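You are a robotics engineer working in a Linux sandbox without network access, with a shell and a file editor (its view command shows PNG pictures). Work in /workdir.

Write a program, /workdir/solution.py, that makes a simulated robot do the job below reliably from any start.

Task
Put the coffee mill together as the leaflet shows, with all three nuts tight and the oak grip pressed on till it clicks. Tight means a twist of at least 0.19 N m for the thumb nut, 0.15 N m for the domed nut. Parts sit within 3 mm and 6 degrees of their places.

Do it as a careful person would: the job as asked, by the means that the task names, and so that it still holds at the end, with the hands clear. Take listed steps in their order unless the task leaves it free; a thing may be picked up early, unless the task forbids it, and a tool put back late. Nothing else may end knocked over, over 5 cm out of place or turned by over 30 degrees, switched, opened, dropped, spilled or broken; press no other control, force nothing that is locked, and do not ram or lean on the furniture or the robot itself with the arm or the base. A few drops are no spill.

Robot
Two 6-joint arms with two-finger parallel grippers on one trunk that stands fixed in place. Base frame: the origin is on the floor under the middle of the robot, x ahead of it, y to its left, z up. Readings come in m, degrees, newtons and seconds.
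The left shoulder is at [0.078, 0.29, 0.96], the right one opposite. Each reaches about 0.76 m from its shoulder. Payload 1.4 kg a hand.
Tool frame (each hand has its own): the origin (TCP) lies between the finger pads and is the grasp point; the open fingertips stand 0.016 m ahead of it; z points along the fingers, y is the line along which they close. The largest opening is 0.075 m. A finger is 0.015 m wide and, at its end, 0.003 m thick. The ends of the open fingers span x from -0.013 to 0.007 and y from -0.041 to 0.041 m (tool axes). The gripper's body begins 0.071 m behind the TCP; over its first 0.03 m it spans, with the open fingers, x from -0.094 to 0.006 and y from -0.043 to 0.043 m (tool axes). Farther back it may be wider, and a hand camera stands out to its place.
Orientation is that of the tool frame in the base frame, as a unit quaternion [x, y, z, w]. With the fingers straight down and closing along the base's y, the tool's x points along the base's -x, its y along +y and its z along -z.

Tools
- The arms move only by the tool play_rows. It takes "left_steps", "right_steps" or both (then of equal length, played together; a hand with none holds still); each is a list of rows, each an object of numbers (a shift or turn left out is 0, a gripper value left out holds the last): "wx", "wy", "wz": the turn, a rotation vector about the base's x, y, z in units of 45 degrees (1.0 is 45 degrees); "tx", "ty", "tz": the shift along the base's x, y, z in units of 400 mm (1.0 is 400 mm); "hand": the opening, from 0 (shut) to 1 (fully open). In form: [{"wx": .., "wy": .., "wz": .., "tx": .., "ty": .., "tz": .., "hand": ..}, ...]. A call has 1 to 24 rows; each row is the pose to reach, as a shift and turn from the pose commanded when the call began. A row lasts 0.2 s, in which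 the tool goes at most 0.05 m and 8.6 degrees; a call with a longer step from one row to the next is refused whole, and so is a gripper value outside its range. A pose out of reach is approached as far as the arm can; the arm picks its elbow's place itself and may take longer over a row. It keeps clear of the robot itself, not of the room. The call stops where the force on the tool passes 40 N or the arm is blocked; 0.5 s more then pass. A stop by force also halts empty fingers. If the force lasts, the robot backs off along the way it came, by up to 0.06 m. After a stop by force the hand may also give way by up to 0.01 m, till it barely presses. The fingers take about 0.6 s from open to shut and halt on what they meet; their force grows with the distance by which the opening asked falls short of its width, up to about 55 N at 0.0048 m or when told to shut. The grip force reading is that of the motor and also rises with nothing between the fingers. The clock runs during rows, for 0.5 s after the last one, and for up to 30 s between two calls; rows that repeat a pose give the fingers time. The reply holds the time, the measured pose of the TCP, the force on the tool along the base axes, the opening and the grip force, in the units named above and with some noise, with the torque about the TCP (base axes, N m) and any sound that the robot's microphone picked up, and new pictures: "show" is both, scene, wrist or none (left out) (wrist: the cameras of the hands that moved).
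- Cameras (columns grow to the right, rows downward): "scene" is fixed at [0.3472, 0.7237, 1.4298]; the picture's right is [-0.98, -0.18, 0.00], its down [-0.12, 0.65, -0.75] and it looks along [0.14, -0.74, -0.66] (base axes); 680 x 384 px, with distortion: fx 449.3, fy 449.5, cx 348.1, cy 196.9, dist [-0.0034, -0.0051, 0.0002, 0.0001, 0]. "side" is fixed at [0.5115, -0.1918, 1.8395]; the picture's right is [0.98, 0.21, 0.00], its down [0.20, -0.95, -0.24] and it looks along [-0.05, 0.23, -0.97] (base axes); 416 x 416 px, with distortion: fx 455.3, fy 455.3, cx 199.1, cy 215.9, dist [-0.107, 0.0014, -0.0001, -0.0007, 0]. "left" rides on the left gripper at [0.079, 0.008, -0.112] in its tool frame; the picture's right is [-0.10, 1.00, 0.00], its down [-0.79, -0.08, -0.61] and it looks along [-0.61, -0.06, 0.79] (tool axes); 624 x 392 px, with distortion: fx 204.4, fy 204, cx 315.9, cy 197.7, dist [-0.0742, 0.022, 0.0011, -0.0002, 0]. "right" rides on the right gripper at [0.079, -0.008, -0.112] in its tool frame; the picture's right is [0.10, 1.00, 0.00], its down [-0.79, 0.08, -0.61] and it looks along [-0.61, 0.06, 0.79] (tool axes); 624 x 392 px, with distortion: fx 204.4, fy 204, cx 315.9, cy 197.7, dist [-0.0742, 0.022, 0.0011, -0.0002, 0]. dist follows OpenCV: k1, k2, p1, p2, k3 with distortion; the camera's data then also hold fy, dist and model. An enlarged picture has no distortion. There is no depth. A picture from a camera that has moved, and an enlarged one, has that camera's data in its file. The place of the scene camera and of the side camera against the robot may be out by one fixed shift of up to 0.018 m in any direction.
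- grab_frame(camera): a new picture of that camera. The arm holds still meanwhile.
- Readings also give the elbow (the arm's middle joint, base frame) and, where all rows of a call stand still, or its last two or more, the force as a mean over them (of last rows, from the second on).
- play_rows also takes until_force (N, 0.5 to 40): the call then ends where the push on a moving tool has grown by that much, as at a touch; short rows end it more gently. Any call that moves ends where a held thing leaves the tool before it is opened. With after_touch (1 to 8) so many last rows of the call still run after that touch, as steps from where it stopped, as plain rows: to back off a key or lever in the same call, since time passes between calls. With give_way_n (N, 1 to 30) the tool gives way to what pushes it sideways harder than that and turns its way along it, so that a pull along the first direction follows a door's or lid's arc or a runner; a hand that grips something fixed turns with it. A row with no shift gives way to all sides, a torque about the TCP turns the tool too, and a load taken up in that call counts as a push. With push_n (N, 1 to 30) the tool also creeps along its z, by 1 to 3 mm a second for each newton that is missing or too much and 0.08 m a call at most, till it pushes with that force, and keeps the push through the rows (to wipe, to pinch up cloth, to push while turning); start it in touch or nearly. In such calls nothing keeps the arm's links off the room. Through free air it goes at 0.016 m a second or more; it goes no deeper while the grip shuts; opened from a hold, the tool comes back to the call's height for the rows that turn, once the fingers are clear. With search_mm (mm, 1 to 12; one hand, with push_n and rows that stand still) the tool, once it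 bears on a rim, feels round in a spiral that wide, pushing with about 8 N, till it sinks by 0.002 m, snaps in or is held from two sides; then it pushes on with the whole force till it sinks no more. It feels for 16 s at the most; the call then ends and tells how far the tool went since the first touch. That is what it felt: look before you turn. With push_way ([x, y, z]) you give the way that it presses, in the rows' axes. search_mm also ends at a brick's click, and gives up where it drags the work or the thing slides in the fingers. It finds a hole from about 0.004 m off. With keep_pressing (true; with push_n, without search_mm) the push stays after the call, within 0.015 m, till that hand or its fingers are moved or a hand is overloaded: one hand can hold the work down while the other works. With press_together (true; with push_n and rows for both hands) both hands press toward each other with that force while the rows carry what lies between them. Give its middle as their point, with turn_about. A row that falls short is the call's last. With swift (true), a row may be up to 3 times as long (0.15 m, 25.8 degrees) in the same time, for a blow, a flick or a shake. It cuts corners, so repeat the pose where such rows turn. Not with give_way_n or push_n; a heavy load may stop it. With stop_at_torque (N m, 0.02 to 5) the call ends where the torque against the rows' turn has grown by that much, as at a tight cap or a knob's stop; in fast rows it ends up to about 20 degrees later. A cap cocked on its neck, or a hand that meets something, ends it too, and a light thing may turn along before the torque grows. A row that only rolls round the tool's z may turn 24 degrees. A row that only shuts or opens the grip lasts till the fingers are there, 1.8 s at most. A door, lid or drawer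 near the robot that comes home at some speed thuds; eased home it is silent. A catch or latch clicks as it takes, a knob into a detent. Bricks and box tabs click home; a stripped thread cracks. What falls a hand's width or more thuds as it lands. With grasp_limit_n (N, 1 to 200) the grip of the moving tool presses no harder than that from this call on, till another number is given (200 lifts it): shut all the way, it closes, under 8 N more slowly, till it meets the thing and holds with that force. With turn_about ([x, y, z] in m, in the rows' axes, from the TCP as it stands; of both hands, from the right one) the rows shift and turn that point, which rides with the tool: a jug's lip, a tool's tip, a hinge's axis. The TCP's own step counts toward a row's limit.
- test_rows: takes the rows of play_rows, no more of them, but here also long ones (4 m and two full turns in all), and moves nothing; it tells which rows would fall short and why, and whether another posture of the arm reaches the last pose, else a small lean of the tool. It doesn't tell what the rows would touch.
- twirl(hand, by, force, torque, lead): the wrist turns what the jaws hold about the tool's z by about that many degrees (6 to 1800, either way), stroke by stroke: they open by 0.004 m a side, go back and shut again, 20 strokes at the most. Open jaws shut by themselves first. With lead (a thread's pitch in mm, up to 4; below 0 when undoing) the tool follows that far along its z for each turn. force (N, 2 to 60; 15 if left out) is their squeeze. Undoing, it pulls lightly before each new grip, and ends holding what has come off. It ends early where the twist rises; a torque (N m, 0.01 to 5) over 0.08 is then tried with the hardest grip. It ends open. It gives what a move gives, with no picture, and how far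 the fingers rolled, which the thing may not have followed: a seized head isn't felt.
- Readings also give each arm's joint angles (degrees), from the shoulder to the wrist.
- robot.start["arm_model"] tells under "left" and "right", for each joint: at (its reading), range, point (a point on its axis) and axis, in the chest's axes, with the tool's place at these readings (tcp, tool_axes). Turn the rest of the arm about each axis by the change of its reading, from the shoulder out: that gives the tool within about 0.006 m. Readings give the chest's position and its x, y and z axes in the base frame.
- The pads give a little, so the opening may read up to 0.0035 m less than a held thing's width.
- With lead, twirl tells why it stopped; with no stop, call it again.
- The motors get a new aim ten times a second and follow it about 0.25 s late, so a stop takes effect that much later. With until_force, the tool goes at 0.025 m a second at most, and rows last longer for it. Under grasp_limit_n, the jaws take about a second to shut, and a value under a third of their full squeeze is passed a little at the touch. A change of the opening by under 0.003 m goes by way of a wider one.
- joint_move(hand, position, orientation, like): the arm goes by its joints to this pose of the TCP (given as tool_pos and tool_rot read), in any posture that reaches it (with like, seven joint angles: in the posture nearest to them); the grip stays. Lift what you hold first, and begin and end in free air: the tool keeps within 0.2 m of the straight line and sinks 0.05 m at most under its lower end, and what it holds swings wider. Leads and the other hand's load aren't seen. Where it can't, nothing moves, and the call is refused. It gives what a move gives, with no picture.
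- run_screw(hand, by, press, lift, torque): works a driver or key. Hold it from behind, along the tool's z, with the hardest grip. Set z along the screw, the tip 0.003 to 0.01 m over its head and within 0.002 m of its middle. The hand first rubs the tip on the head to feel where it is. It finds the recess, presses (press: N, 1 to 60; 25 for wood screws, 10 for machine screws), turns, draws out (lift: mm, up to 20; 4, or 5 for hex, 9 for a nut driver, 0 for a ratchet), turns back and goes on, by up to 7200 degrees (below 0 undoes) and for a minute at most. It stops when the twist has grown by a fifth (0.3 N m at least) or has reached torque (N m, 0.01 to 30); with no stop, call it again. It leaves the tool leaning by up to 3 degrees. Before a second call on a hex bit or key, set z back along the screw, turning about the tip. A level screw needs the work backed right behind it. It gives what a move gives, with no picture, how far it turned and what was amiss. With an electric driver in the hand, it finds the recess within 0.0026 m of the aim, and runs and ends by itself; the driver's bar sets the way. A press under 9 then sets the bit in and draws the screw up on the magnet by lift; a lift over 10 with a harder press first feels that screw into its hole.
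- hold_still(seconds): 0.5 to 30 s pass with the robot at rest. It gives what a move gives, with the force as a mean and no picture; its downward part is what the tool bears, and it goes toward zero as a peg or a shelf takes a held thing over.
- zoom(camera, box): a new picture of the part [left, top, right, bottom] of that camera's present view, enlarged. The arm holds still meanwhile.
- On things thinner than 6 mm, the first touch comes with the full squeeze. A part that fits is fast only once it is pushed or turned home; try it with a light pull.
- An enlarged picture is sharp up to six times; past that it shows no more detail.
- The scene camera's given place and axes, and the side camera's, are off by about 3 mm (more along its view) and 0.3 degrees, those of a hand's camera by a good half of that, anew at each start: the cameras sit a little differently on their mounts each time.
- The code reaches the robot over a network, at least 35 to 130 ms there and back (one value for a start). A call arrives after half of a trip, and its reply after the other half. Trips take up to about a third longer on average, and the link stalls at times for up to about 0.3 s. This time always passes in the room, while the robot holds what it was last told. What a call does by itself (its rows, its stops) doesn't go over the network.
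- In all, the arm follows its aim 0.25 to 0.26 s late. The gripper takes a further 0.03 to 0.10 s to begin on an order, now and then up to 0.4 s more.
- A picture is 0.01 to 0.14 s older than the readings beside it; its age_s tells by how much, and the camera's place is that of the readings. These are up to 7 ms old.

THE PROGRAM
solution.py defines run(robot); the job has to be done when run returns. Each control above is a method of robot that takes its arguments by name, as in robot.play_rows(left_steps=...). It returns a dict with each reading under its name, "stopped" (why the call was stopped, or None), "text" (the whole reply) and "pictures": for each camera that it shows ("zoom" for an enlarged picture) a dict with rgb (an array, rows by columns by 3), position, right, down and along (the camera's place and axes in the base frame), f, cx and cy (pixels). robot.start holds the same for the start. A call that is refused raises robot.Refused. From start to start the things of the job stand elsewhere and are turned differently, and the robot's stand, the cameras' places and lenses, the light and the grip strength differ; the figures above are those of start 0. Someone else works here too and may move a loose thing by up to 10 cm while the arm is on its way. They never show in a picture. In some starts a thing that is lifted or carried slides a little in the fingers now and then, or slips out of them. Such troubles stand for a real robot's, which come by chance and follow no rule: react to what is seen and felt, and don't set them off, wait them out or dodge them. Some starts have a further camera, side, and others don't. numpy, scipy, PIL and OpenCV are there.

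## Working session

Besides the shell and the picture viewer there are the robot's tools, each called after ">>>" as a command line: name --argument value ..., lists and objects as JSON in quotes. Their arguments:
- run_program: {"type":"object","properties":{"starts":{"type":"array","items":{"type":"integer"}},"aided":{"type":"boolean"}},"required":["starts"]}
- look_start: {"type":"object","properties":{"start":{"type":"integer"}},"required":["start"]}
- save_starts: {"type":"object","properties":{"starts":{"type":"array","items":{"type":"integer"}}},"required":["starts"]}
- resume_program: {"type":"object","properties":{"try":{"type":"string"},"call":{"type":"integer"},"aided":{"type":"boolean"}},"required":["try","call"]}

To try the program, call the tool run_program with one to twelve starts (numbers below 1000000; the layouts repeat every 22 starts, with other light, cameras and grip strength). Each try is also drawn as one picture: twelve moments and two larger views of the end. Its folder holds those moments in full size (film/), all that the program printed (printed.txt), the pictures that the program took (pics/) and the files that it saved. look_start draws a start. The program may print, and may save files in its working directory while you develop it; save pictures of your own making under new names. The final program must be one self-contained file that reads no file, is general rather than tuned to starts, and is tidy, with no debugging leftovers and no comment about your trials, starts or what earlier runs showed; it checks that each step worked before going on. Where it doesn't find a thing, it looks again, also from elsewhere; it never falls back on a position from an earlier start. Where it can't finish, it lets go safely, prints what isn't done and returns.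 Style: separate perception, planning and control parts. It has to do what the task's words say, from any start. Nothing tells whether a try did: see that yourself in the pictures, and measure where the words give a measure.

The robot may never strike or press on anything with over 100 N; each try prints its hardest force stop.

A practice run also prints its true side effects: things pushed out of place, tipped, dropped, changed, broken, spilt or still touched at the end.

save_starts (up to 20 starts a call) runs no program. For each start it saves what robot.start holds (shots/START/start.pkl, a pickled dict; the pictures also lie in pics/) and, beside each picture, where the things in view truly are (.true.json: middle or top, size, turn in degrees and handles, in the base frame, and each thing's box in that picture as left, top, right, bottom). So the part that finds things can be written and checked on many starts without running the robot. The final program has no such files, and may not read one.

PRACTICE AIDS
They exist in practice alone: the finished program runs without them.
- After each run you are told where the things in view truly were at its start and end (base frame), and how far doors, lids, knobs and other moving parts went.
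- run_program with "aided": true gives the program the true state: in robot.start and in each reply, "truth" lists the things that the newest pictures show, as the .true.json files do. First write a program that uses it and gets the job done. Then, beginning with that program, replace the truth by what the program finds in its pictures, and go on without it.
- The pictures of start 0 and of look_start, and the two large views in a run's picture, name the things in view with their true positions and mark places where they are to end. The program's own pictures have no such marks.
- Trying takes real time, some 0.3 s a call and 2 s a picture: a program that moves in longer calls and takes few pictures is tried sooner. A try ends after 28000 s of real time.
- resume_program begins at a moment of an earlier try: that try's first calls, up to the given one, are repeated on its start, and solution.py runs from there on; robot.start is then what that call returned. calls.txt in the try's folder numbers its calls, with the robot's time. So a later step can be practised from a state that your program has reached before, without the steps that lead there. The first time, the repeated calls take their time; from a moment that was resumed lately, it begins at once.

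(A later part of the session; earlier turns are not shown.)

```bash
cd /workdir; cat src/f_detect.py
```

```text
from e_calib import *


# ======================================================================================
# Perception: the table and what stands on it
# ======================================================================================

class Grid:
    """Square cells over a part of the table: rows run along x, columns along y."""

    def __init__(self, low, high, cell):
        self.low, self.high, self.cell = np.array(low, float), np.array(high, float), cell
        self.shape = tuple(np.ceil((np.array(high) - low) / cell).astype(int))

    def index(self, points):
        cells = np.rint((points[..., :2] - self.low) / self.cell).astype(int)
        return np.clip(cells[..., 0], 0, self.shape[0] - 1), np.clip(cells[..., 1], 0, self.shape[1] - 1)

    def place(self, row, column):
        return self.low + self.cell * np.stack([row, column], -1)

    def paint(self, image, points, value):
        """Raise the image to the value over the convex hull of the points."""
        cells = np.stack(self.index(points), -1)
        (a, b), (c, d) = cells.min(0), cells.max(0) + 1
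        mask = np.zeros((c - a, d - b), np.uint8)
        cv2.fillConvexPoly(mask, cv2.convexHull((cells - [a, b])[:, ::-1].astype(np.int32)), 1)
        np.maximum(image[a:c, b:d], value, out=image[a:c, b:d], where=mask > 0)

    def rectify(self, view, image, height):
        """An image of the view as it lies on the level plane at that height; zero outside of it."""
        K = np.array([[view.f, 0, view.centre[0]], [0, view.f, view.centre[1]], [0, 0, 1]])
        H = K @ view.pose.R.T @ np.c_[[0, self.cell, 0], [self.cell, 0, 0], [*self.low, height] - view.pose.p]
        flat = cv2.warpPerspective(image, H, self.shape[::-1], flags=cv2.INTER_LINEAR | cv2.WARP_INVERSE_MAP)
        rows, columns = np.ogrid[:self.shape[0], :self.shape[1]]
        flat[H[2, 0] * columns + H[2, 1] * rows + H[2, 2] < 0.05] = 0
        return flat


FLOOR = Grid((0.0, -0.7), (1.0, 0.8), 2 * MM)
BENCH = Grid((0.1, -0.62), (0.88, 0.62), 1.5 * MM)


def disc(radius):
    return cv2.getStructuringElement(cv2.MORPH_ELLIPSE, (2 * radius + 1,) * 2)


def tint(rgb):
    """Colour without brightness, and brightness, as logarithms."""
    r, g, b = np.moveaxis(np.log(np.maximum(rgb, 0, dtype=np.float32) + 6), -1, 0)
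    return np.stack([r - g, b - g, g], -1)


class Layers:
    """The mean of the edges that many views show, as they lie on level planes over a grid.

    An edge stays sharp only on the plane at its own height."""

    HEIGHTS = np.r_[0:60:4, LID] * MM

    def __init__(self, views, grid):
        self.grid = grid
        sums = np.zeros((len(self.HEIGHTS), *grid.shape, 3), np.float32)
        for view in views:
            self.add(view, sums)
        self.fields = {1: [layer[..., :2] / (layer[..., 2:] + 0.05) for layer in sums]}

    def add(self, view, sums):
        grid, eye, drop = self.grid, view.pose.p[:2], view.pose.p[2] - TABLE
        rays = view.rays(view.size * np.array([*product((0, 0.5, 1), repeat=2)]))
        shown = eye + drop * rays[:, :2] / np.maximum(-rays[:, 2:], 0.5)
        low, high = np.maximum(shown.min(0), grid.low - 0.1), np.minimum(shown.max(0), grid.high + 0.1)
        if (high - low).min() < 0.03:
            return
        own = Grid(low, high, grid.cell)
        free = cv2.erode(own.rectify(view, free_mask(view), TABLE), disc(2), borderValue=0) == 255
        sharp = view.f * drop / (((own.place(*np.indices(own.shape)) - eye) ** 2).sum(-1) + drop ** 2)
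        weight = (free * np.minimum(sharp / 700, 1) ** 2).astype(np.float32)[..., None]
        edges = np.dstack([edge_field(own.rectify(view, view.rgb, TABLE)) * weight, weight])
        for layer, height in zip(sums, self.HEIGHTS):
            k = drop / (drop - height)
            (a, c), (b, d) = grid.index(eye + (np.array([low, high]) - eye) / k)
            row, column = (eye + k * (grid.place(a, b) - eye) - low) / grid.cell
            if a < c and b < d:
                layer[a:c, b:d] += cv2.warpAffine(edges, np.array([[k, 0, column], [0, k, row]]), (d - b, c - a),
                                                  flags=cv2.INTER_LINEAR | cv2.WARP_INVERSE_MAP)

    def coarse(self, k):
        if k not in self.fields:
            self.fields[k] = [cv2.GaussianBlur(field, (0, 0), 0.45 * k)[::k, ::k].copy() for field in self.fields[1]]
        return self.fields[k]

    def level_edges(self, body):
        """A body's level edges as seen from all round, and the plane that each lies on."""
        found = []
        for a in np.arange(7) * 2 * np.pi / 7:
            eye = 0.17 * heading(a) + 0.3 * UP
            rows = body.contour(eye)
            found.append(rows[(np.abs(rows[:, 5]) < 0.3) & ~body.shape.hides(body.pose.local(rows[:, :3]), body.pose.local(eye))])
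        rows = np.concatenate(found)
        apart = np.abs(rows[:, 2:3] - self.HEIGHTS)
        near = apart.min(1) < 4 * MM
        return rows[near], apart.argmin(1)[near]

    def matches(self, body, turns, count):
        """The likeliest poses of a body, which is given at the origin and looks the same in so many turns."""
        rows, planes = self.level_edges(body)
        radius = np.linalg.norm(rows[:, :2], axis=1).max()
        k = 1 + int(radius / 0.04) * (turns < Kind.ROUND)
        cell, fields = k * self.grid.cell, self.coarse(k)
        half = int(radius / cell) + 2
        steps = 1 if turns == Kind.ROUND else int(2 * np.pi / turns * radius / cell / 2) + 1
        best, yaws = np.zeros((2, *fields[0].shape[:2]), np.float32)
        for yaw in np.arange(steps) / steps * 2 * np.pi / turns:
            pixels = (rows[:, :3] @ rot_z(yaw).T)[:, 1::-1] / cell + half
            twice = 2 * (np.arctan2(rows[:, 4], rows[:, 3]) + yaw)
            values = np.c_[np.cos(twice), -np.sin(twice)] * rows[:, 6:] / rows[:, 6].sum()
            score = sum(cv2.matchTemplate(fields[i], splat(pixels[planes == i], values[planes == i], (2 * half,) * 2), cv2.TM_CCORR)
                        for i in np.unique(planes) if rows[planes == i, 6].sum() > 0.04 * rows[:, 6].sum())
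            score = np.pad(score, half)
            yaws[score > best] = yaw
            np.maximum(best, score, out=best)
        peaks = np.argwhere((best == cv2.dilate(best, disc(5))) & (best > 0))
        peaks = peaks[np.argsort(-best[tuple(peaks.T)])[:count]]
        return [upright([*self.grid.place(k * row, k * column), TABLE], yaws[row, column]) @ body.pose for row, column in peaks]


def best_views(views, body, others, count):
    """The views that show a body largest and least hidden, each from another place."""
    points = body.pose(body.shape.skin[::len(body.shape.skin) // 20 + 1])
    sizes = [view.scale(body.centre) * view.inside(view.project(points), 2).mean() ** 2 for view in views]
    worth = [(sizes[i] * views[i].sees(points, others).mean() ** 2, views[i]) for i in np.argsort(sizes)[-4 * count:] if sizes[i]]
    chosen = []
    for size, view in sorted(worth, key=lambda pair: -pair[0]):
        if size > 200 and all(norm(view.pose.p - other.pose.p) > 0.01 for other in chosen):
            chosen.append(view)
    return chosen[:count]


def colour_errors(colour):
    return np.array([0.055, 0.05, 0.22]) + abs(colour[1]) * np.array([0.08, 0.15, 0])


def off_colour(points, colour, views, bodies):
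    """By how many usual errors the colour at some points differs from a tint. Hidden points tell nothing."""
    tints = []
    for view in views:
        x, y = np.rint(view.project(points[view.sees(points, bodies)])).astype(int).T
        tints.append(tint(view.rgb[y, x]))
    tints = np.concatenate(tints)
    return norm((np.median(tints, axis=0) - colour) / colour_errors(colour)) if len(tints) > 8 else 2.5


def overlap(thing, other):
    """Whether two things would fill much of the same room."""
    small, large = sorted((thing, other), key=lambda thing: thing.shape.radius)
    points = large.pose.local(small.pose(small.shape.skin))
    corners = large.shape.corners
    within = ((points > corners.min(0) + 2 * MM) & (points < corners.max(0) - 2 * MM)).all(1)
    return within.mean() > 0.3 or norm(thing.centre - other.centre) < 8 * MM


class Finder:
    """Finds parts in a set of views: the layers suggest places, the views themselves judge them.

    The doubt (mm) is that of the table's height as the views see it. Parts are expected on its top,
    and less so where a count of mistakes tells that they were taken to be in vain."""

    def __init__(self, views, grid, doubt, top, mistakes=lambda thing: 0):
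        self.views, self.layers, self.doubt, self.top, self.mistakes = views, Layers(views, grid), doubt, top, mistakes

    def guesses(self, kind, known):
        standing, *fallen = kind.rests
        if kind is SPINDLE:
            poses = [rack.pose @ hole for rack in known if rack.kind is RACK for hole in RACK_HOLES]
        else:
            poses = self.layers.matches(Body(kind.shape, standing), Kind.ROUND if kind is RING else kind.turns, 3 if kind is BOX else 12)
        if kind.shape.radius < 0.025:
            poses += self.layers.matches(Body(kind.shape, standing.moved(0.012 * UP)), kind.turns, 5)
        for rest in fallen:
            poses += self.layers.matches(Body(kind.shape, rest), 1, 5)
        return poses

    def judge(self, thing, known, play=(1.5, 1.5, 4)):
        """Fit a thing to the views, also in the turns that are easily mistaken. Returns how well it is borne out."""
        kind, shape = thing.kind, thing.shape
        if any(overlap(thing, other) for other in known):
            return 0.0
        near = [CHEST] + [other for other in known if norm(other.centre - thing.centre) < 0.25]
        views = best_views(self.views, thing, near, 10 if kind is BOX else 4)

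        def colour_cost(pose):
            bodies = [Body(shape, pose), *near]
            cost = off_colour(pose(shape.skin[::len(shape.skin) // 150 + 1]), COLOURS[kind], views, bodies) ** 2
            return 0.015 * (cost + (off_colour(pose(FRONTS[kind]), BRASS, views, bodies) ** 2 if kind in FRONTS else 0))

        def rated(pose):
            cov = spread([3, 3, self.doubt], np.array(play), lever=pose.p - pose(shape.centre))
            fit = Fit([Body(shape, pose)], cov, near).refine(views, 5 + int(min(play)) // 2, 3 + int(min(play)) // 4)
            return fit.merit - colour_cost(fit.pose), fit.pose

        if not views or colour_cost(thing.pose) > 0.5 + 0.5 * (kind in FRONTS):
            return 0.0
        merit, thing.pose = rated(thing.pose)
        if merit > 0.4 or kind in FRONTS:
            middle = Pose(shape.centre * (kind is CRANK))
            turns = {BOX: (0, 90, 180, 270), RING: range(0, 180, 12), CRANK: (0, 180)}.get(kind, ())
            merit, thing.pose = max([(merit, thing.pose)] + [
                rated(thing.pose @ middle @ upright((0, 0, 0), a * DEG) @ middle.inv()) for a in turns], key=lambda pair: pair[0])
        if kind is SPINDLE and thing.pose.tilt < 20 * DEG:
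            return merit + 0.2
        around = np.array([thing.centre + (shape.radius + 0.012) * heading(a) for a in np.arange(0, 360, 15) * DEG])
        return merit - 0.4 * max(0.0, 0.7 - self.top[FLOOR.index(around)].mean())

    def leaning(self, kind, things, known):
        """Things of a kind that lean on a known one: of many chance poses round the given things, those with its colour are judged."""
        skin, chance = kind.shape.skin[::len(kind.shape.skin) // 40 + 1], np.random.default_rng(len(self.views))
        props = KDTree(np.concatenate([other.pose(other.shape.skin) for other in known]))
        usual, leaners = colour_errors(COLOURS[kind]), []
        for thing in sorted(things, key=lambda thing: -thing.merit)[:4]:
            views = best_views(self.views, thing, known, 4)
            if not views or props.query(thing.centre)[0] > kind.shape.radius + 0.02:
                continue
            turns = Rotation.random(3000, chance).as_matrix()
            places = thing.centre + chance.uniform(-1.2, 1.2, (len(turns), 3)) * min(kind.shape.radius, 0.03)
            points = np.einsum("nij,kj->nki", turns, skin - kind.shape.centre)
            places[:, 2] = TABLE - points[..., 2].min(1)
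            points += places[:, None]
            miss = sum(np.minimum(np.linalg.norm((tint(view.sample(view.project(points))) - COLOURS[kind]) / usual, axis=2), 5).mean(1)
                       for view in views)
            for i in np.argsort(miss)[:10]:
                leaner = Thing(kind, Pose(places[i] - turns[i] @ kind.shape.centre, turns[i]))
                for _ in range(2):
                    leaner.merit = self.judge(leaner, known, (10, 10, 10)) - 0.08
                if props.query(leaner.pose(kind.shape.skin))[0].min() < 0.007:
                    leaners.append(leaner)
        return leaners

    def find(self, kinds, known, askew=False):
        """A thing for each entry of the kinds, as far as they are found. They compete for their places."""
        things = [Thing(kind, pose) for kind in dict.fromkeys(kinds) for pose in self.guesses(kind, known)]
        for thing in things:
            thing.merit = self.judge(thing, known)
        for kind in dict.fromkeys(kinds) if askew and known else ():
            own = [thing for thing in things if thing.kind is kind]
            if kind is not BOX and max((thing.merit for thing in own if not self.mistakes(thing)), default=0) < 0.62:
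                things += self.leaning(kind, own, known)
        self.all = things
        things = [thing for thing in things if thing.merit > (0.3 if thing.shape.radius > 0.04 else 0.5)]
        places, worth, claims = [], np.zeros((len(kinds), len(things))), {}
        for thing in sorted(things, key=lambda thing: -thing.merit):
            place = next((k for k, first in enumerate(places) if overlap(thing, first)), len(places))
            if place == len(places):
                places.append(thing)
            for slot, kind in enumerate(kinds):
                if kind is thing.kind and not worth[slot, place]:
                    worth[slot, place], claims[slot, place] = thing.merit * 0.8 ** self.mistakes(thing), thing
        return [claims[pair] for pair in zip(*linear_sum_assignment(-worth ** 2)) if pair in claims]

    def find_all(self, kinds, known=(), askew=False):
        """The same, from the large kinds to the small ones, which then know what hides them."""
        found = []
        for group in ((BOX,), (DRAWER, RACK, HOPPER), (BRIDGE, CRANK, SPINDLE), (RING, WHEEL, GRIP, NUT, COLLAR, DOME, SPRING, SPACER)):
            found += self.find([kind for kind in kinds if kind in group], [*known, *found], askew)
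        return found


def table_top(views, things):
    """The cells of the floor grid on which the table's bare top shows, or a known thing stands."""
    seen, bare = np.zeros((2, *FLOOR.shape), np.float32)
    among = np.zeros(FLOOR.shape, np.uint8)
    FLOOR.paint(among, np.array([thing.pose.p for thing in things]), 1)
    for view in views:
        hidden = (FLOOR.rectify(view, free_mask(view), TABLE) < 255).astype(np.uint8)
        for thing in things:
            rays = thing.pose(thing.shape.corners) - view.pose.p
            FLOOR.paint(hidden, view.pose.p + rays * (TABLE - view.pose.p[2]) / rays[:, 2:], 1)
        free = cv2.dilate(hidden, disc(2)) == 0
        if among[free].sum() > 2000:
            colour = tint(FLOOR.rectify(view, cv2.blur(view.rgb, (3, 3)), TABLE))
            seen += free
            bare += free & (np.abs(colour - np.median(colour[free & (among > 0)], axis=0)) < [0.11, 0.11, 0.7]).all(-1)
    top = ((bare > 0.45 * seen) | (among > seen)).astype(np.uint8)
    for thing in things:
        FLOOR.paint(top, thing.pose(thing.shape.corners), 1)
    return cv2.morphologyEx(cv2.morphologyEx(top, cv2.MORPH_CLOSE, disc(5)), cv2.MORPH_OPEN, disc(8)) > 0


def strange_heights(spots, things):
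    """The heights of the chest, and of whatever else the spots show above the table."""
    heights = np.full(FLOOR.shape, TABLE, np.float32)
    spots = spots[(spots[:, 2] > TABLE + 0.015) & (spots[:, 0] > 0.3) & (spots[:, :2] < [0.99, 0.79]).all(1)]
    for thing in things:
        corners, local = thing.shape.corners, thing.pose.local(spots)
        spots = spots[((local < corners.min(0) - 0.02) | (local > corners.max(0) + 0.02)).any(1)]
    for spot in spots:
        near = spots[np.linalg.norm(spots - spot, axis=1) < 0.04]
        if len(near) > 2:
            FLOOR.paint(heights, near, np.median(near[:, 2]))
    heights = cv2.dilate(heights, disc(4))
    FLOOR.paint(heights, CHEST.shape.corners, CHEST.shape.corners[:, 2].max())
    return heights


class Scene:
    """What is known of the table: its things, and which of them have their seats in the mill so far."""

    def __init__(self, things, top, strange):
        self.things, self.top, self.strange = [], top, strange
        self.seated, self.forgotten = {}, []
        self.adopt(things)
        self.box = self.first(BOX)

    @property
    def mill(self):
        return [self.box, *self.seated.values()]

    def first(self, kind):
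        return next(thing for thing in self.things if thing.kind is kind)

    def loose(self, kind=None):
        mill = self.mill
        return [thing for thing in self.things if thing not in mill and kind in (None, thing.kind)]

    def without(self, *things):
        return [thing for thing in self.things if thing not in things]

    def forget(self, thing):
        self.things = self.without(thing)
        self.seated = {seat: part for seat, part in self.seated.items() if part is not thing}
        self.forgotten.append(thing)

    def doubts(self, thing):
        """How often such a thing was looked for in vain at its place."""
        return sum(other.kind is thing.kind and norm(other.centre - thing.centre) < 0.008 for other in self.forgotten)

    def missing(self):
        """A kind for each part whose place is not known."""
        return [kind for kind in KINDS for _ in range(kind.count - sum(thing.kind is kind for thing in self.things))]

    def adopt(self, found):
        """Take in things that were found; of too many of a kind, the least sure ones go."""
        for thing in found:
            thing.pose = self.resting(thing)
        ranked = sorted(self.things + found, key=lambda thing: -thing.merit)
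        self.things = [thing for kind in KINDS for thing in [other for other in ranked if other.kind is kind][:kind.count]]

    @staticmethod
    def resting(thing):
        """The pose of a thing at rest: on the table, on what it was seen to stand on, or leaning as it was seen."""
        lowest = thing.pose(thing.shape.corners)[:, 2].min()
        if thing.kind is SPINDLE and thing.pose.tilt < 20 * DEG:
            return thing.kind.settled(thing.pose, TABLE + RACK_HOLES[0].p[2])
        pose = thing.kind.settled(thing.pose, lowest if lowest > TABLE + 7 * MM else TABLE)
        return pose if norm(pose.step_to(thing.pose)[3:]) < 8 * DEG else thing.pose

    def move_mill(self, pose):
        change = pose @ self.box.pose.inv()
        for thing in self.mill:
            thing.pose = pose if thing is self.box else change @ thing.pose
```

```bash
cd /workdir; sed -n 1,290p src/g_plan.py
```

```text
from f_detect import *


# ======================================================================================
# Planning
# ======================================================================================

SPARE = 12 * MM
NEVER = np.inf
PARK = (-35, -5, 88, 82, 0, 0)


@cache
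def hand_skin(opening_mm):
    parts = [*gripper(Pose(), opening_mm * MM), Body(CAMERA, Pose())]
    return np.concatenate([body.pose(body.shape.skin) for body in parts])


class Relief:
    """How high things stand over each cell of the table, widened by a tight and by a loose margin."""

    def __init__(self, scene, bodies):
        self.heights = scene.strange.copy()
        for body in bodies:
            for solid in body.shape.solids:
                corners = body.pose(solid)
                FLOOR.paint(self.heights, corners, corners[:, 2].max())
        self.tight, self.loose = cv2.dilate(self.heights, disc(1)), cv2.dilate(self.heights, disc(5))

    def room(self, points):
        """The least height of the points above the tight relief, and above what the loose one adds to the table."""
        cells = FLOOR.index(points)
        loose = self.loose[cells]
        return (points[:, 2] - self.tight[cells]).min(), np.where(loose > TABLE + MM, points[:, 2] - loose, 1).min()

    def hides(self, point, eye):
        ray = np.linspace(point, eye, 30)
        return (ray[:, 2] < self.heights[FLOOR.index(ray)]).any()


def limbs(arm, q):
    """Points along the underside of the forearm and the wrist."""
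    _, points, axes = arm.model.chain(q + arm.calibration.bend(q))
    line = np.concatenate([np.linspace(points[2], points[3], 16), np.linspace(points[3], points[4], 6)])
    return arm.calibration.foot(np.concatenate([line + k * axes[2] - 0.045 * UP for k in (-0.035, -0.012, 0.012, 0.035)]))


def posture(arm, tool):
    """The joints for a tool pose and the cost of that posture."""
    q = arm.calibration.joints(tool)
    if q is None:
        return None, NEVER
    margin = np.minimum(q - arm.model.low, arm.model.high - q).min() / DEG
    if margin < 2.5 or q[2] < 19 * DEG:
        return None, NEVER
    return q, 0.4 * np.exp(-margin / 4) + max(0.0, 1 - q[2] / (55 * DEG)) ** 2 * 4 + 0.03 * q[5] ** 2


def rate(arm, tool, opening, relief, shifts=()):
    """The cost of having the hand at a pose, from which it must also reach by the shifts."""
    q, cost = posture(arm, tool)
    for shift in shifts:
        if cost < NEVER:
            cost += 0.5 * posture(arm, tool.moved(shift))[1]
    if cost == NEVER:
        return NEVER
    tight, loose = relief.room(np.r_[tool(hand_skin(round(opening / MM))), limbs(arm, q)])
    return NEVER if tight < MM else cost + 0.8 * np.clip(1 - loose / (8 * MM), 0, 1)


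def standoff(body, tool):
    """The shift back along the fingers that takes them clear above a body."""
    rise = body.pose(body.shape.corners)[:, 2].max() - tool([0, 0, 0.017])[2] + 0.018
    return -tool.R[:, 2] * np.clip(rise / max(-tool.R[2, 2], 0.5), 0.04, 0.1)


def lifted(arm, q, level, skin):
    """Joints on the way from q until the skin lies above the level: straight up, then by shoulder and elbow."""
    path, tool = [q], arm.calibration.tool(q)
    straight = True
    while arm.calibration.tool(path[-1])(skin)[:, 2].min() < level and len(path) < 40:
        higher = posture(arm, tool.moved(UP * 0.015 * len(path)))[0] if straight else None
        straight = higher is not None and higher[2] > 32 * DEG
        rearing = np.clip(np.array([-15, 70]) * DEG - path[-1][1:3], -2.5 * DEG, 1.5 * DEG)
        path.append(higher if straight else path[-1] + np.r_[0, rearing, 0, 0, 0])
    return path


def route(arm, goal, opening, relief, load, least):
    """Joints on a low way that takes the hand, and the load's points in its frame, clear over everything."""
    skin = hand_skin(round(opening / MM))
    skin = skin if load is None else np.r_[skin, load]
    for level in TABLE + np.arange(least, 0.34, 0.03):
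        up, down = lifted(arm, arm.q, level, skin), lifted(arm, goal, level, skin)
        across = arm.between(up[-1], down[-1], 0.012)
        for i, q in enumerate(across):
            tight, loose = relief.room(np.r_[arm.calibration.tool(q)(skin), limbs(arm, q)])
            if min(tight, loose) < (0.014 if 0 < i < len(across) - 2 else 0.006):
                break
        else:
            return up[:0:-2][::-1] + down[:0:-2] + [goal]
    raise Trouble("the arm finds no free way")


def turning(foot, azimuth):
    """The tool's pose round a nut with its foot there."""
    return Pose(foot + 0.0195 * UP, tool_turn(azimuth))


def azimuth_of(tool):
    return np.arctan2(*-tool.R[1::-1, 0])


def longest_run(flags):
    """The slice of the longest unbroken row of true flags."""
    runs = ndimage.find_objects(ndimage.label(flags)[0])
    return max((run for run, in runs), key=lambda run: run.stop - run.start, default=slice(0, 0))


class Move:
    """An arm takes a thing by a grasp at one of its like poses and brings it to an end pose.

    With a grasp of no width, it draws the thing there under a fingertip."""

    def __init__(self, cost=NEVER, arm=None, thing=None, grasp=None, start=None, end=None):
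        self.cost, self.arm, self.thing, self.grasp, self.start, self.end = cost, arm, thing, grasp, start, end


def cheapest(moves):
    return min((move for move in moves if move.cost < NEVER), key=lambda move: move.cost, default=Move())


class Planner:
    """Chooses arms, grasps and places."""

    LANE, TAKEN = 1, 2
    DRAWER_OUT, DRAWER_IN = Pose([0, -0.1855, LEDGE * MM]), Pose([0, -0.102, LEDGE * MM])

    def __init__(self, scene, arms):
        self.scene, self.arms = scene, arms
        self.shunned, self.site = [], None
        self.reserved = np.zeros(FLOOR.shape, np.uint8)

    def relief(self, *left_out):
        return Relief(self.scene, self.scene.without(*left_out))

    def fixed(self):
        """The things that cannot be put aside."""
        return [thing for thing in self.scene.things if thing in self.scene.mill or thing.kind in (RACK, SPINDLE)]

    def box_site(self):
        return self.site or self.scene.box.pose

    def seat_of(self, thing):
        return next(seat for seat in SEATS if seat.kind is thing.kind and seat not in self.scene.seated)

    def later(self, thing, crowded):
        """The relief when a thing's turn comes, with or without the loose parts that are still there then."""
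        turn = max(k for k, seat in enumerate(SEATS) if seat.kind is thing.kind)
        fitted = [seat for seat in SEATS[:turn] if seat.kind is not thing.kind]
        mill = [Body(BOX.shape, self.box_site())] + [Body(seat.kind.shape, self.box_site() @ seat.pose) for seat in fitted]
        left = [other for other in self.scene.loose() if other is not thing and all(other.kind is not seat.kind for seat in fitted)]
        return Relief(self.scene, mill + [other for other in left if crowded or other.kind in (RACK, SPINDLE)])

    def dislike(self, arm, tool):
        """How often an arm has failed near this pose."""
        return sum(other is arm and norm(tool.p - pose.p) < 0.02 and np.abs(tool.R - pose.R).max() < 0.2 for other, pose in self.shunned)

    def taking(self, arm, thing, grasp, pose, relief):
        """The best of the like poses at which to take or leave a thing that stands at the pose."""
        moves = []
        for like in thing.kind.alike(pose):
            tool = like @ grasp.tool
            if tool.R[2, 2] < -0.4 and abs(tool.R[2, 1]) < (0.55 if thing.kind is HOPPER else 0.13 + grasp.rough * 0.2):
                shifts = standoff(Body(thing.shape, pose), tool), 0.03 * UP
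                cost = rate(arm, tool, grasp.width + SPARE, relief, shifts) + 1.2 * (1 + tool.R[2, 2])
                if cost < NEVER:
                    blind = relief.hides(pose(thing.shape.centre), tool(arm.calibration.given_mount.p) + shifts[0] / 2)
                    moves.append(Move(cost + grasp.cost + blind + self.dislike(arm, tool), arm, thing, grasp, like))
        return cheapest(moves)

    def takings(self, thing, relief):
        if any(0.007 < other.pose.p[2] - thing.pose.p[2] < 0.03 and norm((other.centre - thing.centre)[:2]) < thing.shape.radius
               for other in self.scene.loose() if other.shape.radius < 0.025 > thing.shape.radius - 0.01):
            return []
        moves = [self.taking(arm, thing, grasp, thing.pose, relief) for arm in self.arms for grasp in thing.kind.grasps]
        return sorted((move for move in moves if move.cost < NEVER), key=lambda move: move.cost)

    def places(self, seat, box):
        """The upright like poses of a seat. The crank goes on as the spindle's square stands."""
        if seat.kind is CRANK and SEATS[2] in self.scene.seated:
            return SPINDLE.alike(box @ seat.pose @ upright((0, 0, 0), (self.scene.box.pose.inv() @ self.scene.first(SPINDLE).pose).yaw))
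        return seat.kind.alike(box @ seat.pose)[:seat.kind.turns]

    def seating(self, arm, grasp, seat, relief, box):
        """The best of the like poses at which to leave a part in its seat."""
        if seat.kind is DRAWER:
            tool = box @ self.DRAWER_IN @ grasp.tool
            out = box.R @ (self.DRAWER_OUT.p - self.DRAWER_IN.p)
            cost = rate(arm, tool, grasp.width + 8 * MM, relief, [-0.05 * tool.R[:, 2], out + 0.03 * UP])
            if cost < NEVER:
                cost += rate(arm, tool.moved(out), grasp.width, relief) / 2 + 3 * (1 + tool.R[2, 2]) + self.dislike(arm, tool)
            return Move(cost, arm, grasp=grasp, end=box @ self.DRAWER_IN)
        moves = []
        for like in self.places(seat, box):
            tool = like.moved((seat.rest - seat.pose.p[2]) * UP) @ grasp.tool
            if tool.R[2, 2] > -0.4:
                continue
            rise = (seat.over + 0.014 - seat.rest) * UP
            cost = rate(arm, tool, grasp.width + 8 * MM, relief, [rise, standoff(Body(seat.kind.shape, like), tool)])
            moves.append(Move(2 * cost + 3 * (1 + tool.R[2, 2]) + self.dislike(arm, tool), arm, grasp=grasp, end=like))
        return cheapest(moves)

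    def seatings(self, seat, relief, box=None):
        moves = [self.seating(arm, grasp, seat, relief, box or self.scene.box.pose)
                 for arm in self.arms for grasp in seat.kind.grasps if not grasp.rough]
        return sorted((move for move in moves if move.cost < NEVER), key=lambda move: move.cost)

    def direct(self, thing, pose, seatings, relief):
        """The best move that brings a thing from the pose into its seat without putting it down."""
        best = Move()
        for seating in seatings:
            if seating.cost >= best.cost:
                break
            move = self.taking(seating.arm, thing, seating.grasp, pose, relief)
            move.cost, move.end = move.cost + seating.cost, seating.end
            best = cheapest([best, move])
        return best

    def space(self, relief, reserved=0):
        """How far each cell lies from anything that stands on the table, from its edge, or from reserved cells."""
        free = self.scene.top & (relief.heights < TABLE + MM) & (reserved == 0)
        return cv2.distanceTransform(free.astype(np.uint8), cv2.DIST_L2, 5) * FLOOR.cell

    def spots(self, thing, rests, relief, reserved, toward):
        """Free places on the table for a thing, the handiest first: the poses that it may have at each."""
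        space = self.space(relief, reserved)
        edge = cv2.distanceTransform(self.scene.top.astype(np.uint8), cv2.DIST_L2, 5) * FLOOR.cell
        half = np.ptp(rests[-1](thing.shape.corners), axis=0)[:2] / 2
        rows, columns = np.mgrid[:FLOOR.shape[0]:8, :FLOOR.shape[1]:8].reshape(2, -1)
        places, gap = FLOOR.place(rows, columns), space[rows, columns] - half.min()
        away = np.linalg.norm(places - toward.model.base[:2], axis=1)
        liking = (np.abs(away - 0.36) / 0.1 + np.linalg.norm(places - thing.pose.p[:2], axis=1) / 0.25
                  + np.exp(-(gap - half.max() + half.min()) / 0.03) + 3 * np.exp(-(edge[rows, columns] - half.min()) / 0.04))
        chosen = []
        for i in np.argsort(liking):
            if gap[i] < 0.012 or places[i, 0] < 0.2 or any(norm(places[i] - other) < 0.04 for other in chosen):
                continue
            poses = [upright([*places[i], TABLE], yaw) @ rest for rest in rests
                     for yaw in np.arange(0, 2 * np.pi / (1 if rest.tilt else thing.kind.turns) - 1e-6, np.pi / 6)]
            poses = [pose for pose in poses if space[FLOOR.index(pose(thing.shape.skin[::3]))].min() > 0.01]
            if poses:
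                chosen.append(places[i])
                yield poses

    def onward(self, thing, pose, seatings, later):
        """The cost of seating a thing from a pose; where that takes further moves, a guess."""
        cost = self.direct(thing, pose, seatings[:12], later).cost
        if pose.tilt < 0.1 or thing.kind is SPINDLE:
            return min(cost, 8 + 10 * norm(pose.p[:2] - seatings[0].arm.model.base[:2]))
        raising = [grasp for grasp in thing.kind.grasps if grasp.tool.R[2, 2] < -0.6]
        return min(cost, 20, 12 + cheapest(self.taking(arm, thing, grasp, pose, later) for arm in self.arms for grasp in raising).cost)

    def staging(self, thing, takings, relief, reserved=0, drop=2 * MM):
        """The best move that puts a thing down elsewhere, counting the cost of seating it from there."""
        if not takings:
            return Move()
        later = self.later(thing, True)
        seatings = self.seatings(self.seat_of(thing), self.later(thing, False), self.box_site()) or takings
        standing, *fallen = thing.kind.rests
        rests = fallen if thing.kind is SPINDLE else [standing] + fallen * bool(abs(thing.pose.R[2, 2]) < 0.9)
        best, tried = Move(), 0
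        reserved = (reserved | self.reserved) & (self.TAKEN if thing.kind is DRAWER else self.TAKEN | self.LANE)
        for poses in islice(self.spots(thing, rests, relief, reserved, seatings[0].arm), 60):
            for pose in poses:
                first = Move()
                for taking in takings:
                    if taking.cost < first.cost:
                        leaving = self.taking(taking.arm, thing, taking.grasp, pose.moved(drop * UP), relief)
                        first = cheapest([first, Move(taking.cost + leaving.cost, taking.arm, thing, taking.grasp, taking.start, leaving.start)])
                if first.cost < best.cost:
                    onward = self.onward(thing, pose, seatings, later)
                    idle = onward > 8 and first.arm.load is None and norm(pose(thing.shape.centre) - thing.centre) < 0.04
                    first.cost += NEVER if idle else onward
                    best = cheapest([best, first])
            tried += best.cost < NEVER
            if tried > (3 if best.cost < 8 else 12):
                break
        return best
```

```bash
cd /workdir; sed -n 290,540p src/g_plan.py; cat src/h_arm.py
```

```text
    def strokes(self, thing, out, space):
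        """The free shifts that take a thing against the azimuth out, with their costs, the cheapest first."""
        skin, shifts = thing.pose(thing.shape.skin[::2]), []
        for way, length in product(np.arange(-45, 46, 15) * DEG, (0.03, 0.055, 0.08)):
            shift = -length * heading(out + way)
            if min(space[FLOOR.index(skin + share * shift)].min() for share in (0.3, 0.6, 1)) > 0.003:
                off = 1 - self.scene.top[FLOOR.index(skin + shift)].mean()
                shifts.append((2.5 - 20 * length * np.cos(way) + 2 * way ** 2 + off, shift))
        return sorted(shifts, key=lambda pair: pair[0])

    @staticmethod
    def bearings(thing, hold, azimuth):
        """Where a fingertip may bear on a thing, with the costs: over its far edge or, if it is light, on its top."""
        along, across, up = ((thing.pose(thing.shape.skin) - hold) @ rot_z(azimuth)).T
        edge = along[(np.abs(across) < 0.007) & (up > -0.005)].max(initial=0)
        return [(hold + (edge + 0.007) * heading(azimuth), 0)] + [(hold, 1)] * (thing.kind not in HOLDS)

    def raking(self, thing, relief):
        """The best stroke by which a fingertip, pressed on a thing, draws it nearer."""
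        heights = thing.pose(thing.shape.skin)[:, 2]
        holds = thing.pose(np.array(HOLDS[thing.kind]) * MM) if thing.kind in HOLDS else [[*thing.centre[:2], heights.max()]]
        space = cv2.distanceTransform((relief.heights < heights.min() + MM).astype(np.uint8), cv2.DIST_L2, 5) * FLOOR.cell
        tips = np.array([(x, y, 0.016) for x in (-0.007, 0.0055) for y in (-0.003, 0.003)])
        best = Move()
        for arm, hold in product(self.arms, np.array(holds)):
            out = np.arctan2(*(hold - arm.model.base)[1::-1])
            shifts = self.strokes(thing, out, space)
            for aside in np.array([0, -12, 12, -24, 24]) * DEG if shifts else ():
                for (point, dislike), lean, roll in product(self.bearings(thing, hold, out + aside), range(30, 73, 4), (-100, -75, 75, 100)):
                    R = tool_turn(out + aside, lean * DEG) @ rot_z(roll * DEG)
                    tool = Pose(point - R @ tips[(tips @ R[2]).argmin()], R)
                    start = dislike + self.dislike(arm, tool) + lean * DEG + abs(aside) + 3 * norm(hold - arm.model.base)
                    if start + shifts[0][0] < best.cost:
                        start += rate(arm, tool, 0, relief, [0.025 * UP, 0.003 * heading(out)]) / 2
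                    for cost, shift in shifts:
                        if start + cost < best.cost and all(rate(arm, tool.moved(share * shift), 0, relief) < NEVER for share in (1, 0.5)):
                            best = Move(start + cost, arm, thing, Grasp(thing.pose.inv() @ tool, 0), thing.pose, thing.pose.moved(shift))
        return best

    def shifting(self, thing, relief, reserved=0):
        """The best move that brings a thing to a handier place."""
        move = self.staging(thing, self.takings(thing, relief), relief, reserved)
        return move if move.arm or thing.kind is SPINDLE else self.raking(thing, relief)

    def setting_down(self, arm):
        """The best way to be rid of what an arm holds."""
        held = Move(0, arm, arm.load, Grasp(arm.hold.inv(), arm.opening + MM, rough=True))
        moves = (self.staging(arm.load, [held], self.relief(arm.load), drop=drop) for drop in (0.002, 0.008, 0.02))
        return next((move for move in moves if move.arm), Move())

    def trace(self, move):
        """The cells that the hand needs low over the table to start a move, and that a drawn thing passes."""
        cells = np.zeros(FLOOR.shape, np.uint8)
        for pose in (move.start, move.end) if move.grasp.width == 0 else (move.start,):
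            points = (pose @ move.grasp.tool)(hand_skin(round((move.grasp.width + SPARE) / MM)))
            cells[FLOOR.index(points[points[:, 2] < TABLE + 0.052])] = self.TAKEN
            FLOOR.paint(cells, np.r_[move.start(move.thing.shape.corners), pose(move.thing.shape.corners)], self.TAKEN)
        return cv2.dilate(cells, disc(4))

    def next_move(self, seat):
        """The move that brings a part nearer to this seat, and whether it ends there."""
        things = self.scene.loose(seat.kind)
        seatings = self.seatings(seat, self.relief(*things))
        if not seatings:
            raise Trouble(f"no arm reaches the place of the {seat.kind.name}")
        reliefs = [self.relief(thing) for thing in things]
        move = cheapest(self.direct(thing, thing.pose, seatings, relief) for thing, relief in zip(things, reliefs))
        if move.cost > seatings[0].cost + (NEVER if move.arm and seat.kind is SPINDLE else 2.5):
            other = cheapest(self.staging(thing, self.takings(thing, relief), relief) for thing, relief in zip(things, reliefs))
            if other.cost + 1.5 < move.cost:
                return other, False
        return move, True

    def lookout(self, arm, busy):
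        """Joints from which an arm's camera sees the mill from the side, clear of the busy arm."""
        mill = self.scene.box.pose.p
        taken = np.linspace(busy.model.base, mill, 10)
        best = NEVER, None
        for azimuth in range(PARK[0], 51, 5):
            wrist = arm.model.chain(arm.station([azimuth, *PARK[1:]]))[1][4] - 0.04 * UP
            facing = np.arctan2(*(mill - wrist)[1::-1])
            apart = np.linalg.norm((taken - wrist)[:, :2], axis=1)
            for aside in range(-30, 31, 15):
                q, cost = posture(arm, Pose(wrist, tool_turn(facing + aside * DEG, 48 * DEG)) @ Pose(arm.model.TOOL))
                cost += abs(aside) / 60 + abs(apart[-1] - 0.48) / 0.05 + max(0.0, 0.33 - apart.min()) / 0.01
                best = min(best, (cost, q), key=lambda option: option[0])
        return best[1]

    def lift_off(self, thing):
        """The shifts that raise a thing from the table, and first draw it out if it lies under the chest."""
        skin = thing.pose(thing.shape.skin)
        short = CHEST.shape.corners[:, 0].max() + 0.012 - skin[:, 0].min()
        if short < 0:
            return [0.03 * UP]
        taken = Relief(self.scene, self.scene.without(thing)).heights > np.maximum(self.scene.strange, TABLE + MM)
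        space = cv2.distanceTransform((~taken).astype(np.uint8), cv2.DIST_L2, 5) * FLOOR.cell
        shifts = [heading(a) * short / np.cos(a) + 0.003 * UP for a in np.arange(-70, 71, 10) * DEG]
        shift = max(shifts, key=lambda shift: min(space[FLOOR.index(skin + shift)].min(), 0.01) - 0.03 * norm(shift))
        return [0.003 * UP, shift, shift + 0.03 * UP]

    def pushing(self, box, relief, way=0.05):
        """The best way to push the drawer home with shut fingers."""
        home = box @ SEATS[0].pose
        out = box.R @ [0, -way, 0]
        return cheapest(Move(rate(arm, home @ push.tool, 0, relief, [out, out + 0.05 * UP]) + 2 * (1 + push.tool.R[2, 2]), arm, grasp=push)
                        for arm in self.arms for push in DRAWER_PUSHES)

    def stroke(self, nut, relief):
        """The arm and the widest range of azimuths through which it can turn a nut at this pose."""
        options = []
        for arm in self.arms:
            azimuths = np.arctan2(*(nut.p - arm.model.base)[1::-1]) + np.arange(100, -101, -10) * DEG
            free = [rate(arm, turning(nut.p, azimuth), 0.034, relief, [0.002 * UP]) < 3 for azimuth in azimuths]
            options.append((arm, azimuths[longest_run(free)]))
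        return max(options, key=lambda option: len(option[1]))

    @staticmethod
    def over_nut(arm, nut, azimuths):
        """The tool's pose clear above a nut, at the azimuth that suits the arm best."""
        tools = [turning(nut.pose.p + (2 * nut.shape.centre[2] + 0.006) * UP, azimuth) for azimuth in azimuths]
        return min(tools, key=lambda tool: posture(arm, tool)[1])

    def bracing(self, arm, turner, azimuths):
        """Where an arm's shut fingers bar the crank's way, and the azimuths that this leaves to the hand on the domed nut."""
        box, crank = self.scene.box.pose, self.scene.first(CRANK)
        relief, posts = self.relief(crank), []
        home = np.arctan2(*(arm.model.base - box.p)[1::-1])
        for way, aside, lean, roll in np.array([*product(range(-80, 81, 20), (-40, -20, 0, 20, 40), (40, 52, 64, 76), (-90, -60, 0, 60, 90))]) * DEG:
            tips = box([0, 0, SHOULDER * MM - 0.004]) + 0.072 * heading(home + way)
            tool = Pose(tips, tool_turn(home + way + np.pi + aside, lean) @ rot_z(roll)) @ Pose([0, 0, -0.016])
            cost = rate(arm, tool, 0, relief, [-0.06 * tool.R[:, 2]])
            posts.append(Move(cost + 0.5 * abs(aside) + 0.5 * np.cos(lean), arm, end=tool))
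        tools = [turning(box([0, 0, SPINDLE_TIP * MM - 0.01]), azimuth) for azimuth in azimuths]
        swept = [KDTree(np.r_[tool(hand_skin(36)), limbs(turner, turner.calibration.joints(tool))]) for tool in tools]
        best, left = Move(), []
        for post in sorted(posts, key=lambda post: post.cost):
            if post.cost >= best.cost:
                break
            points = np.r_[post.end(hand_skin(0)[::3]), limbs(arm, arm.calibration.joints(post.end))]
            low = crank.pose.local(points[points[:, 2] < box.p[2] + 0.23])
            if np.linalg.norm(low[:, :2] - np.clip(low[:, :2], 0, [0.097, 0]), axis=1).min() < 0.02:
                continue
            run = longest_run([tree.query(points, distance_upper_bound=0.025)[0].min() > 0.025 for tree in swept])
            post.cost += (len(azimuths) - len(azimuths[run])) / 5
            if len(azimuths[run]) > 7 and post.cost < best.cost:
                best, left = post, azimuths[run]
        return best, left

    def dragging(self, goal, others):
        """The best grasp by which to slide the box to the goal from among other things."""
        box, moves = self.scene.box, []
        bare = Relief(self.scene, [thing for thing in self.scene.things if thing.kind in (RACK, SPINDLE)])
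        relief = Relief(self.scene, others + [Body(STUD_PAIR, box.pose)])
        step = box.pose.step_to(goal)
        for arm in self.arms:
            for grasp in BOX.grasps:
                move = self.taking(arm, box, grasp, box.pose, relief)
                for share in (0.25, 0.5, 0.75, 1.0):
                    if move.cost < NEVER:
                        tool = box.pose.nudged(step * share) @ grasp.tool
                        move.cost += rate(arm, tool, grasp.width + SPARE, bare, [-0.04 * tool.R[:, 2]]) / 4
                move.end = goal
                moves.append(move)
        return cheapest(moves)

    def slide(self, goal):
        """The poses that the box passes on its way to the goal."""
        start = self.scene.box.pose
        step = start.step_to(goal)
        return [start.nudged(step * share) for share in np.linspace(0, 1, 2 + int(abs(step[5]) / 0.2 + norm(step[:3]) / 0.03))]

    def swept(self, goal, grid=FLOOR):
        """The cells that the box takes on its way to the goal, and the lane that its drawer then needs."""
        cells, poses = np.zeros(grid.shape, np.uint8), self.slide(goal)
        for k, pose in enumerate(poses):
            margin = 0.079 + 0.012 * (k > 0 and norm(poses[0].step_to(goal)) > 0.01)
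            grid.paint(cells, pose([(x, y, 0) for x in (-margin, margin) for y in (-margin, margin)]), self.TAKEN)
        grid.paint(cells, goal([(x, y, 0) for x in (-0.062, 0.062) for y in (-0.225, 0)]), self.LANE)
        return cells

    def passes(self, goal, points):
        """Whether the box gets to the goal, and its drawer into it, clear of the points."""
        gaps = [np.abs(pose.local(points)[:, :2]).max(1).min() for pose in self.slide(goal)]
        lane = np.abs(goal.local(points)[:, :2] - [0, -0.11]) < [0.066, 0.12]
        return min(gaps) > min(gaps[0] - MM, 0.095) and not lane.all(1).any()

    def in_the_way(self, cells, grid=FLOOR):
        return [thing for thing in self.scene.loose() if cells[grid.index(thing.pose(thing.shape.skin[::3]))].any()]

    def workable(self, goal):
        """The cost of fitting the drawer and turning the nuts with the box at the goal."""
        fixed = [thing for thing in self.scene.loose() if thing.kind is RACK] + [Body(BOX.shape, goal)]
        relief = Relief(self.scene, fixed)
        cost = cheapest(self.seatings(SEATS[0], relief, goal)).cost + self.pushing(goal, relief).cost
        if cost < NEVER:
            relief = Relief(self.scene, fixed + [Body(SPINDLE.shape, goal @ SEATS[2].pose)])
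            for seat in SEATS:
                if seat.kind in (NUT, DOME):
                    span = len(self.stroke(goal @ seat.pose.moved(0.008 * UP), relief)[1])
                    cost += NEVER if span < 11 else (21 - span) / 15
        return cost

    def clearing(self, goal):
        """The cost of getting the drawer out of the box's way to the goal."""
        cells, drawers = self.swept(goal) & self.TAKEN, self.scene.loose(DRAWER)
        if not drawers or drawers[0] not in self.in_the_way(cells):
            return 0.0
        self.site, relief = goal, self.relief(*drawers)
        move = self.staging(drawers[0], self.takings(drawers[0], relief), relief, cells)
        self.site = None
        return min(move.cost, 20) / 5

    def work_place(self):
        """The move that slides the box to where the arms can work on it, past as few parts as may be."""
        scene, start = self.scene, self.scene.box.pose
        coarse = Grid(FLOOR.low, FLOOR.high, 4 * FLOOR.cell)
        high = (Relief(scene, scene.loose(RACK)).heights > TABLE + MM).astype(np.uint8)
        held = np.pad(FLOOR.place(*np.nonzero(high - cv2.erode(high, disc(1)))), ((0, 0), (0, 1)), constant_values=TABLE)
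        off = ~scene.top[::4, ::4]
        bases = np.array([arm.model.base[:2] for arm in self.arms])
        places = [start.p[:2]] + [(x, y) for x in np.arange(0.26, 0.47, 0.02) for y in np.arange(-0.36, 0.37, 0.03)]
        options = []
        for place in places:
            near, far = np.sort(np.linalg.norm(bases - place, axis=1))
            if 0.29 < near < 0.4 and far < 0.68:
                for turn in np.arange(-180, 180, 15) * DEG:
                    goal = upright([*place, TABLE], start.yaw + turn)
                    cells = self.swept(goal, coarse)
                    foot = coarse.index(goal([(x, y, 0) for x in (-0.07, 0, 0.07) for y in (-0.07, 0, 0.07)]))
                    if not off[foot].any() and off[cells == self.TAKEN].mean() < 0.12 and self.passes(goal, held):
                        cost = (0.5 * len(self.in_the_way(cells, coarse)) + 0.5 * abs(turn) + 3 * norm(goal.p - start.p)
                                + 6 * max(0.0, far - 0.5) + 12 * max(0.0, near - 0.36))
                        options.append((cost, goal))
        moves = []
        for cost, goal in sorted(options, key=lambda option: option[0]):
            if cost > cheapest(moves).cost + 0.5 or len(moves) > 14:
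                break
            cost += self.workable(goal)
            if cost < cheapest(moves).cost + 1.5:
                move = self.dragging(goal, self.fixed()[1:]) if norm(start.step_to(goal)) > 0.01 else Move(-0.5, end=goal)
                move.cost += cost
                if move.cost < NEVER:
                    moves.append(move)
        best = Move()
        for move in sorted(moves, key=lambda move: move.cost):
            if move.cost + 0.5 < best.cost:
                move.cost += self.clearing(move.end)
                best = cheapest([best, move])
        return best
from g_plan import *


# ======================================================================================
# Control: one arm
# ======================================================================================

class Lost(Trouble):
    """A thing is not where it was thought to be."""

    def __init__(self, thing):
        super().__init__(f"the {thing.kind.name} is not where it was")
        self.thing = thing


def paces(step, pace):
    """How many rows a shift and turn take."""
    return int(max(norm(step[:3]), norm(step[3:]) / (170 * DEG)) / pace) + 1


class Arm:
    """Moves an arm and takes its pictures.

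    The joints trail their aims by their friction, so each aim leads its goal in the way of travel."""

    FRICTION = np.array([0.23, 0.65, 0.35, 0.15, 0.22, 0.22]) * DEG
    WIDEST = 0.075
    SHORT = "out of reach"

    def __init__(self, robot, side):
        self.robot, self.side = robot, side
        self.calibration = Calibration(side, robot.start)
        self.model = self.calibration.arm
        self.lens = robot.start["pictures"][side]
        self.load, self.hold, self.width = None, None, 0.0
        self.read(robot.start)
        self.goal = self.aim = self.q

    def read(self, reply):
        self.reply = reply
        self.q = self.model.joints(reply)
        self.opening = reply[self.side + "_opening"]
        self.force = np.array(reply[self.side + "_force"])
        self.twist = reply[self.side + "_ft_torque"][2]
        if self.load:
            if self.opening < 0.5 * self.width:
                status(self, 'SLIPPED')
                thing, self.load = self.load, None
                self.lose_aim()
                raise Lost(thing)
            self.load.pose = self.tool @ self.hold

    def call(self, name, **arguments):
        try:
            return getattr(self.robot, name)(**arguments)
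        except self.robot.Refused as refusal:
            self.lose_aim()
            raise Trouble(f"the robot refused: {refusal}") from refusal

    @property
    def tool(self):
        return self.calibration.tool(self.q)

    @property
    def wanted(self):
        return self.calibration.tool(self.goal)

    def station(self, degrees):
        """Joint angles that are given for the right arm, mirrored for the left."""
        return np.array(degrees) * DEG * [self.model.sign, 1, 1, 1, self.model.sign, self.model.sign]

    def between(self, a, b, pace):
        """Joint angles from a to b, in steps no longer than the pace."""
        n = max(paces(self.model.jacobian(q) @ (b - a), pace) for q in (a, (a + b) / 2, b))
        return [a + (b - a) * k / n for k in range(1, n + 1)]

    def play(self, path, opening=None, pace=0.045, rest=1, touching=False, **options):
        """Run through a list of joint goals. Returns why the robot stopped early, or None."""
        moving = np.ptp([self.goal, *path], axis=0) > 0.04 * DEG
        longest = 0.144 if options.get("swift") else 0.048
        aims, lead = [self.aim], np.zeros(6)
        for goal in path or [self.goal]:
            lead = np.sign(goal - self.goal) * self.FRICTION * moving
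            if len(aims) == 1 and pace < 0.02:
                aims += self.between(self.aim, self.goal + lead, longest)
            for q in self.between(self.goal, goal, pace):
                aims += self.between(aims[-1], q + lead, longest)
            self.goal = goal
        aims = aims[1:] + aims[-1:] * rest
        for first in range(0, len(aims), 24):
            origin, rows = self.model.forward(self.aim), []
            for self.aim in aims[first:first + 24]:
                step = origin.step_to(self.model.forward(self.aim)) / np.repeat([0.4, 45 * DEG], 3)
                rows.append(dict(zip(("tx", "ty", "tz", "wx", "wy", "wz"), step.tolist())))
                if opening is not None:
                    rows[-1]["hand"] = float(np.clip(opening / self.WIDEST, 0, 1))
            self.read(self.call("play_rows", **{self.side + "_steps": rows}, **options))
            stop = self.reply["stopped"] or (self.SHORT if self.SHORT in self.reply["text"] else None)
            if stop:
                status(self, 'STOP')
                if self.load:
                    self.read(self.call("hold_still", seconds=1.0))
                self.lose_aim()
                return stop
        if not touching:
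            miss = self.q - self.goal
            self.aim = self.aim + np.where(np.abs(miss) > self.FRICTION, miss, 0.5 * miss * moving)
            self.goal = self.q
        return None

    def lose_aim(self):
        self.goal = self.aim = self.q

    def line(self, *poses, pace=0.04, **options):
        """Carry the tool along straight lines."""
        path, here = [], self.wanted
        for pose in poses:
            step = here.step_to(pose)
            n = paces(step, pace)
            path += [self.calibration.joints(here.nudged(step * k / n)) for k in range(1, n + 1)]
            here = pose
        if any(q is None for q in path):
            raise Trouble("the arm does not reach")
        return self.play(path, pace=1.1 * pace, **options)

    def settle(self, pose, within, pace):
        """Go to a pose in free air, and once or twice more if the tool comes to rest off it."""
        for _ in range(3):
            self.line(pose, pace=pace)
            if norm(self.tool.p - pose.p) < within:
                return

    def wrist_step(self, point, shift, turn):
        """The change of the wrist's joints that shifts a point sideways and turns it about the upright."""
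        J = (carry(point - self.tool.p) @ self.model.jacobian(self.q))[[0, 1, 5], 3:] * [[1], [1], [0.05]]
        return np.r_[0, 0, 0, np.linalg.solve(J.T @ J + 5e-5 * np.eye(3), J.T @ [*shift[:2], 0.05 * turn])]

    def nudge(self, point, shift, turn=0.0, **options):
        """Make a small move with the wrist, whose friction is least."""
        return self.play([self.goal + self.wrist_step(point, shift, turn)], **options)

    def grip(self, opening, force=200, touching=True):
        return self.play([], opening, touching=touching, grasp_limit_n=force)

    def view(self, picture):
        return View.of(picture, self.calibration.camera(self.q), gripper(self.tool, self.opening))

    def look(self, points=None, most=6.0):
        """A picture, enlarged to the points if there are any."""
        if points is None:
            return self.view(self.call("grab_frame", camera=self.side)["pictures"][self.side])
        size = np.array(self.lens["rgb"].shape[1::-1])
        c = self.calibration.camera(self.q).local(points)
        c = np.clip(c[:, :2] / np.maximum(c[:, 2:], 0.02), -1.6, 1.6)
        square = (c ** 2).sum(1, keepdims=True)
        k1, k2 = self.lens["dist"][:2]
        pixels = np.clip(c * (1 + k1 * square + k2 * square ** 2) * self.lens["f"] + [self.lens["cx"], self.lens["cy"]], 0, size)
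        box = size * np.clip((np.ptp(pixels, axis=0) / size).max(), 1 / most, 1)
        corner = np.clip((pixels.min(0) + pixels.max(0) - box) / 2, 0, size - box)
        return self.zoom([int(x) for x in (*corner, *(corner + box))])

    def zoom(self, box):
        return self.view(self.call("zoom", camera=self.side, box=box)["pictures"]["zoom"])
```

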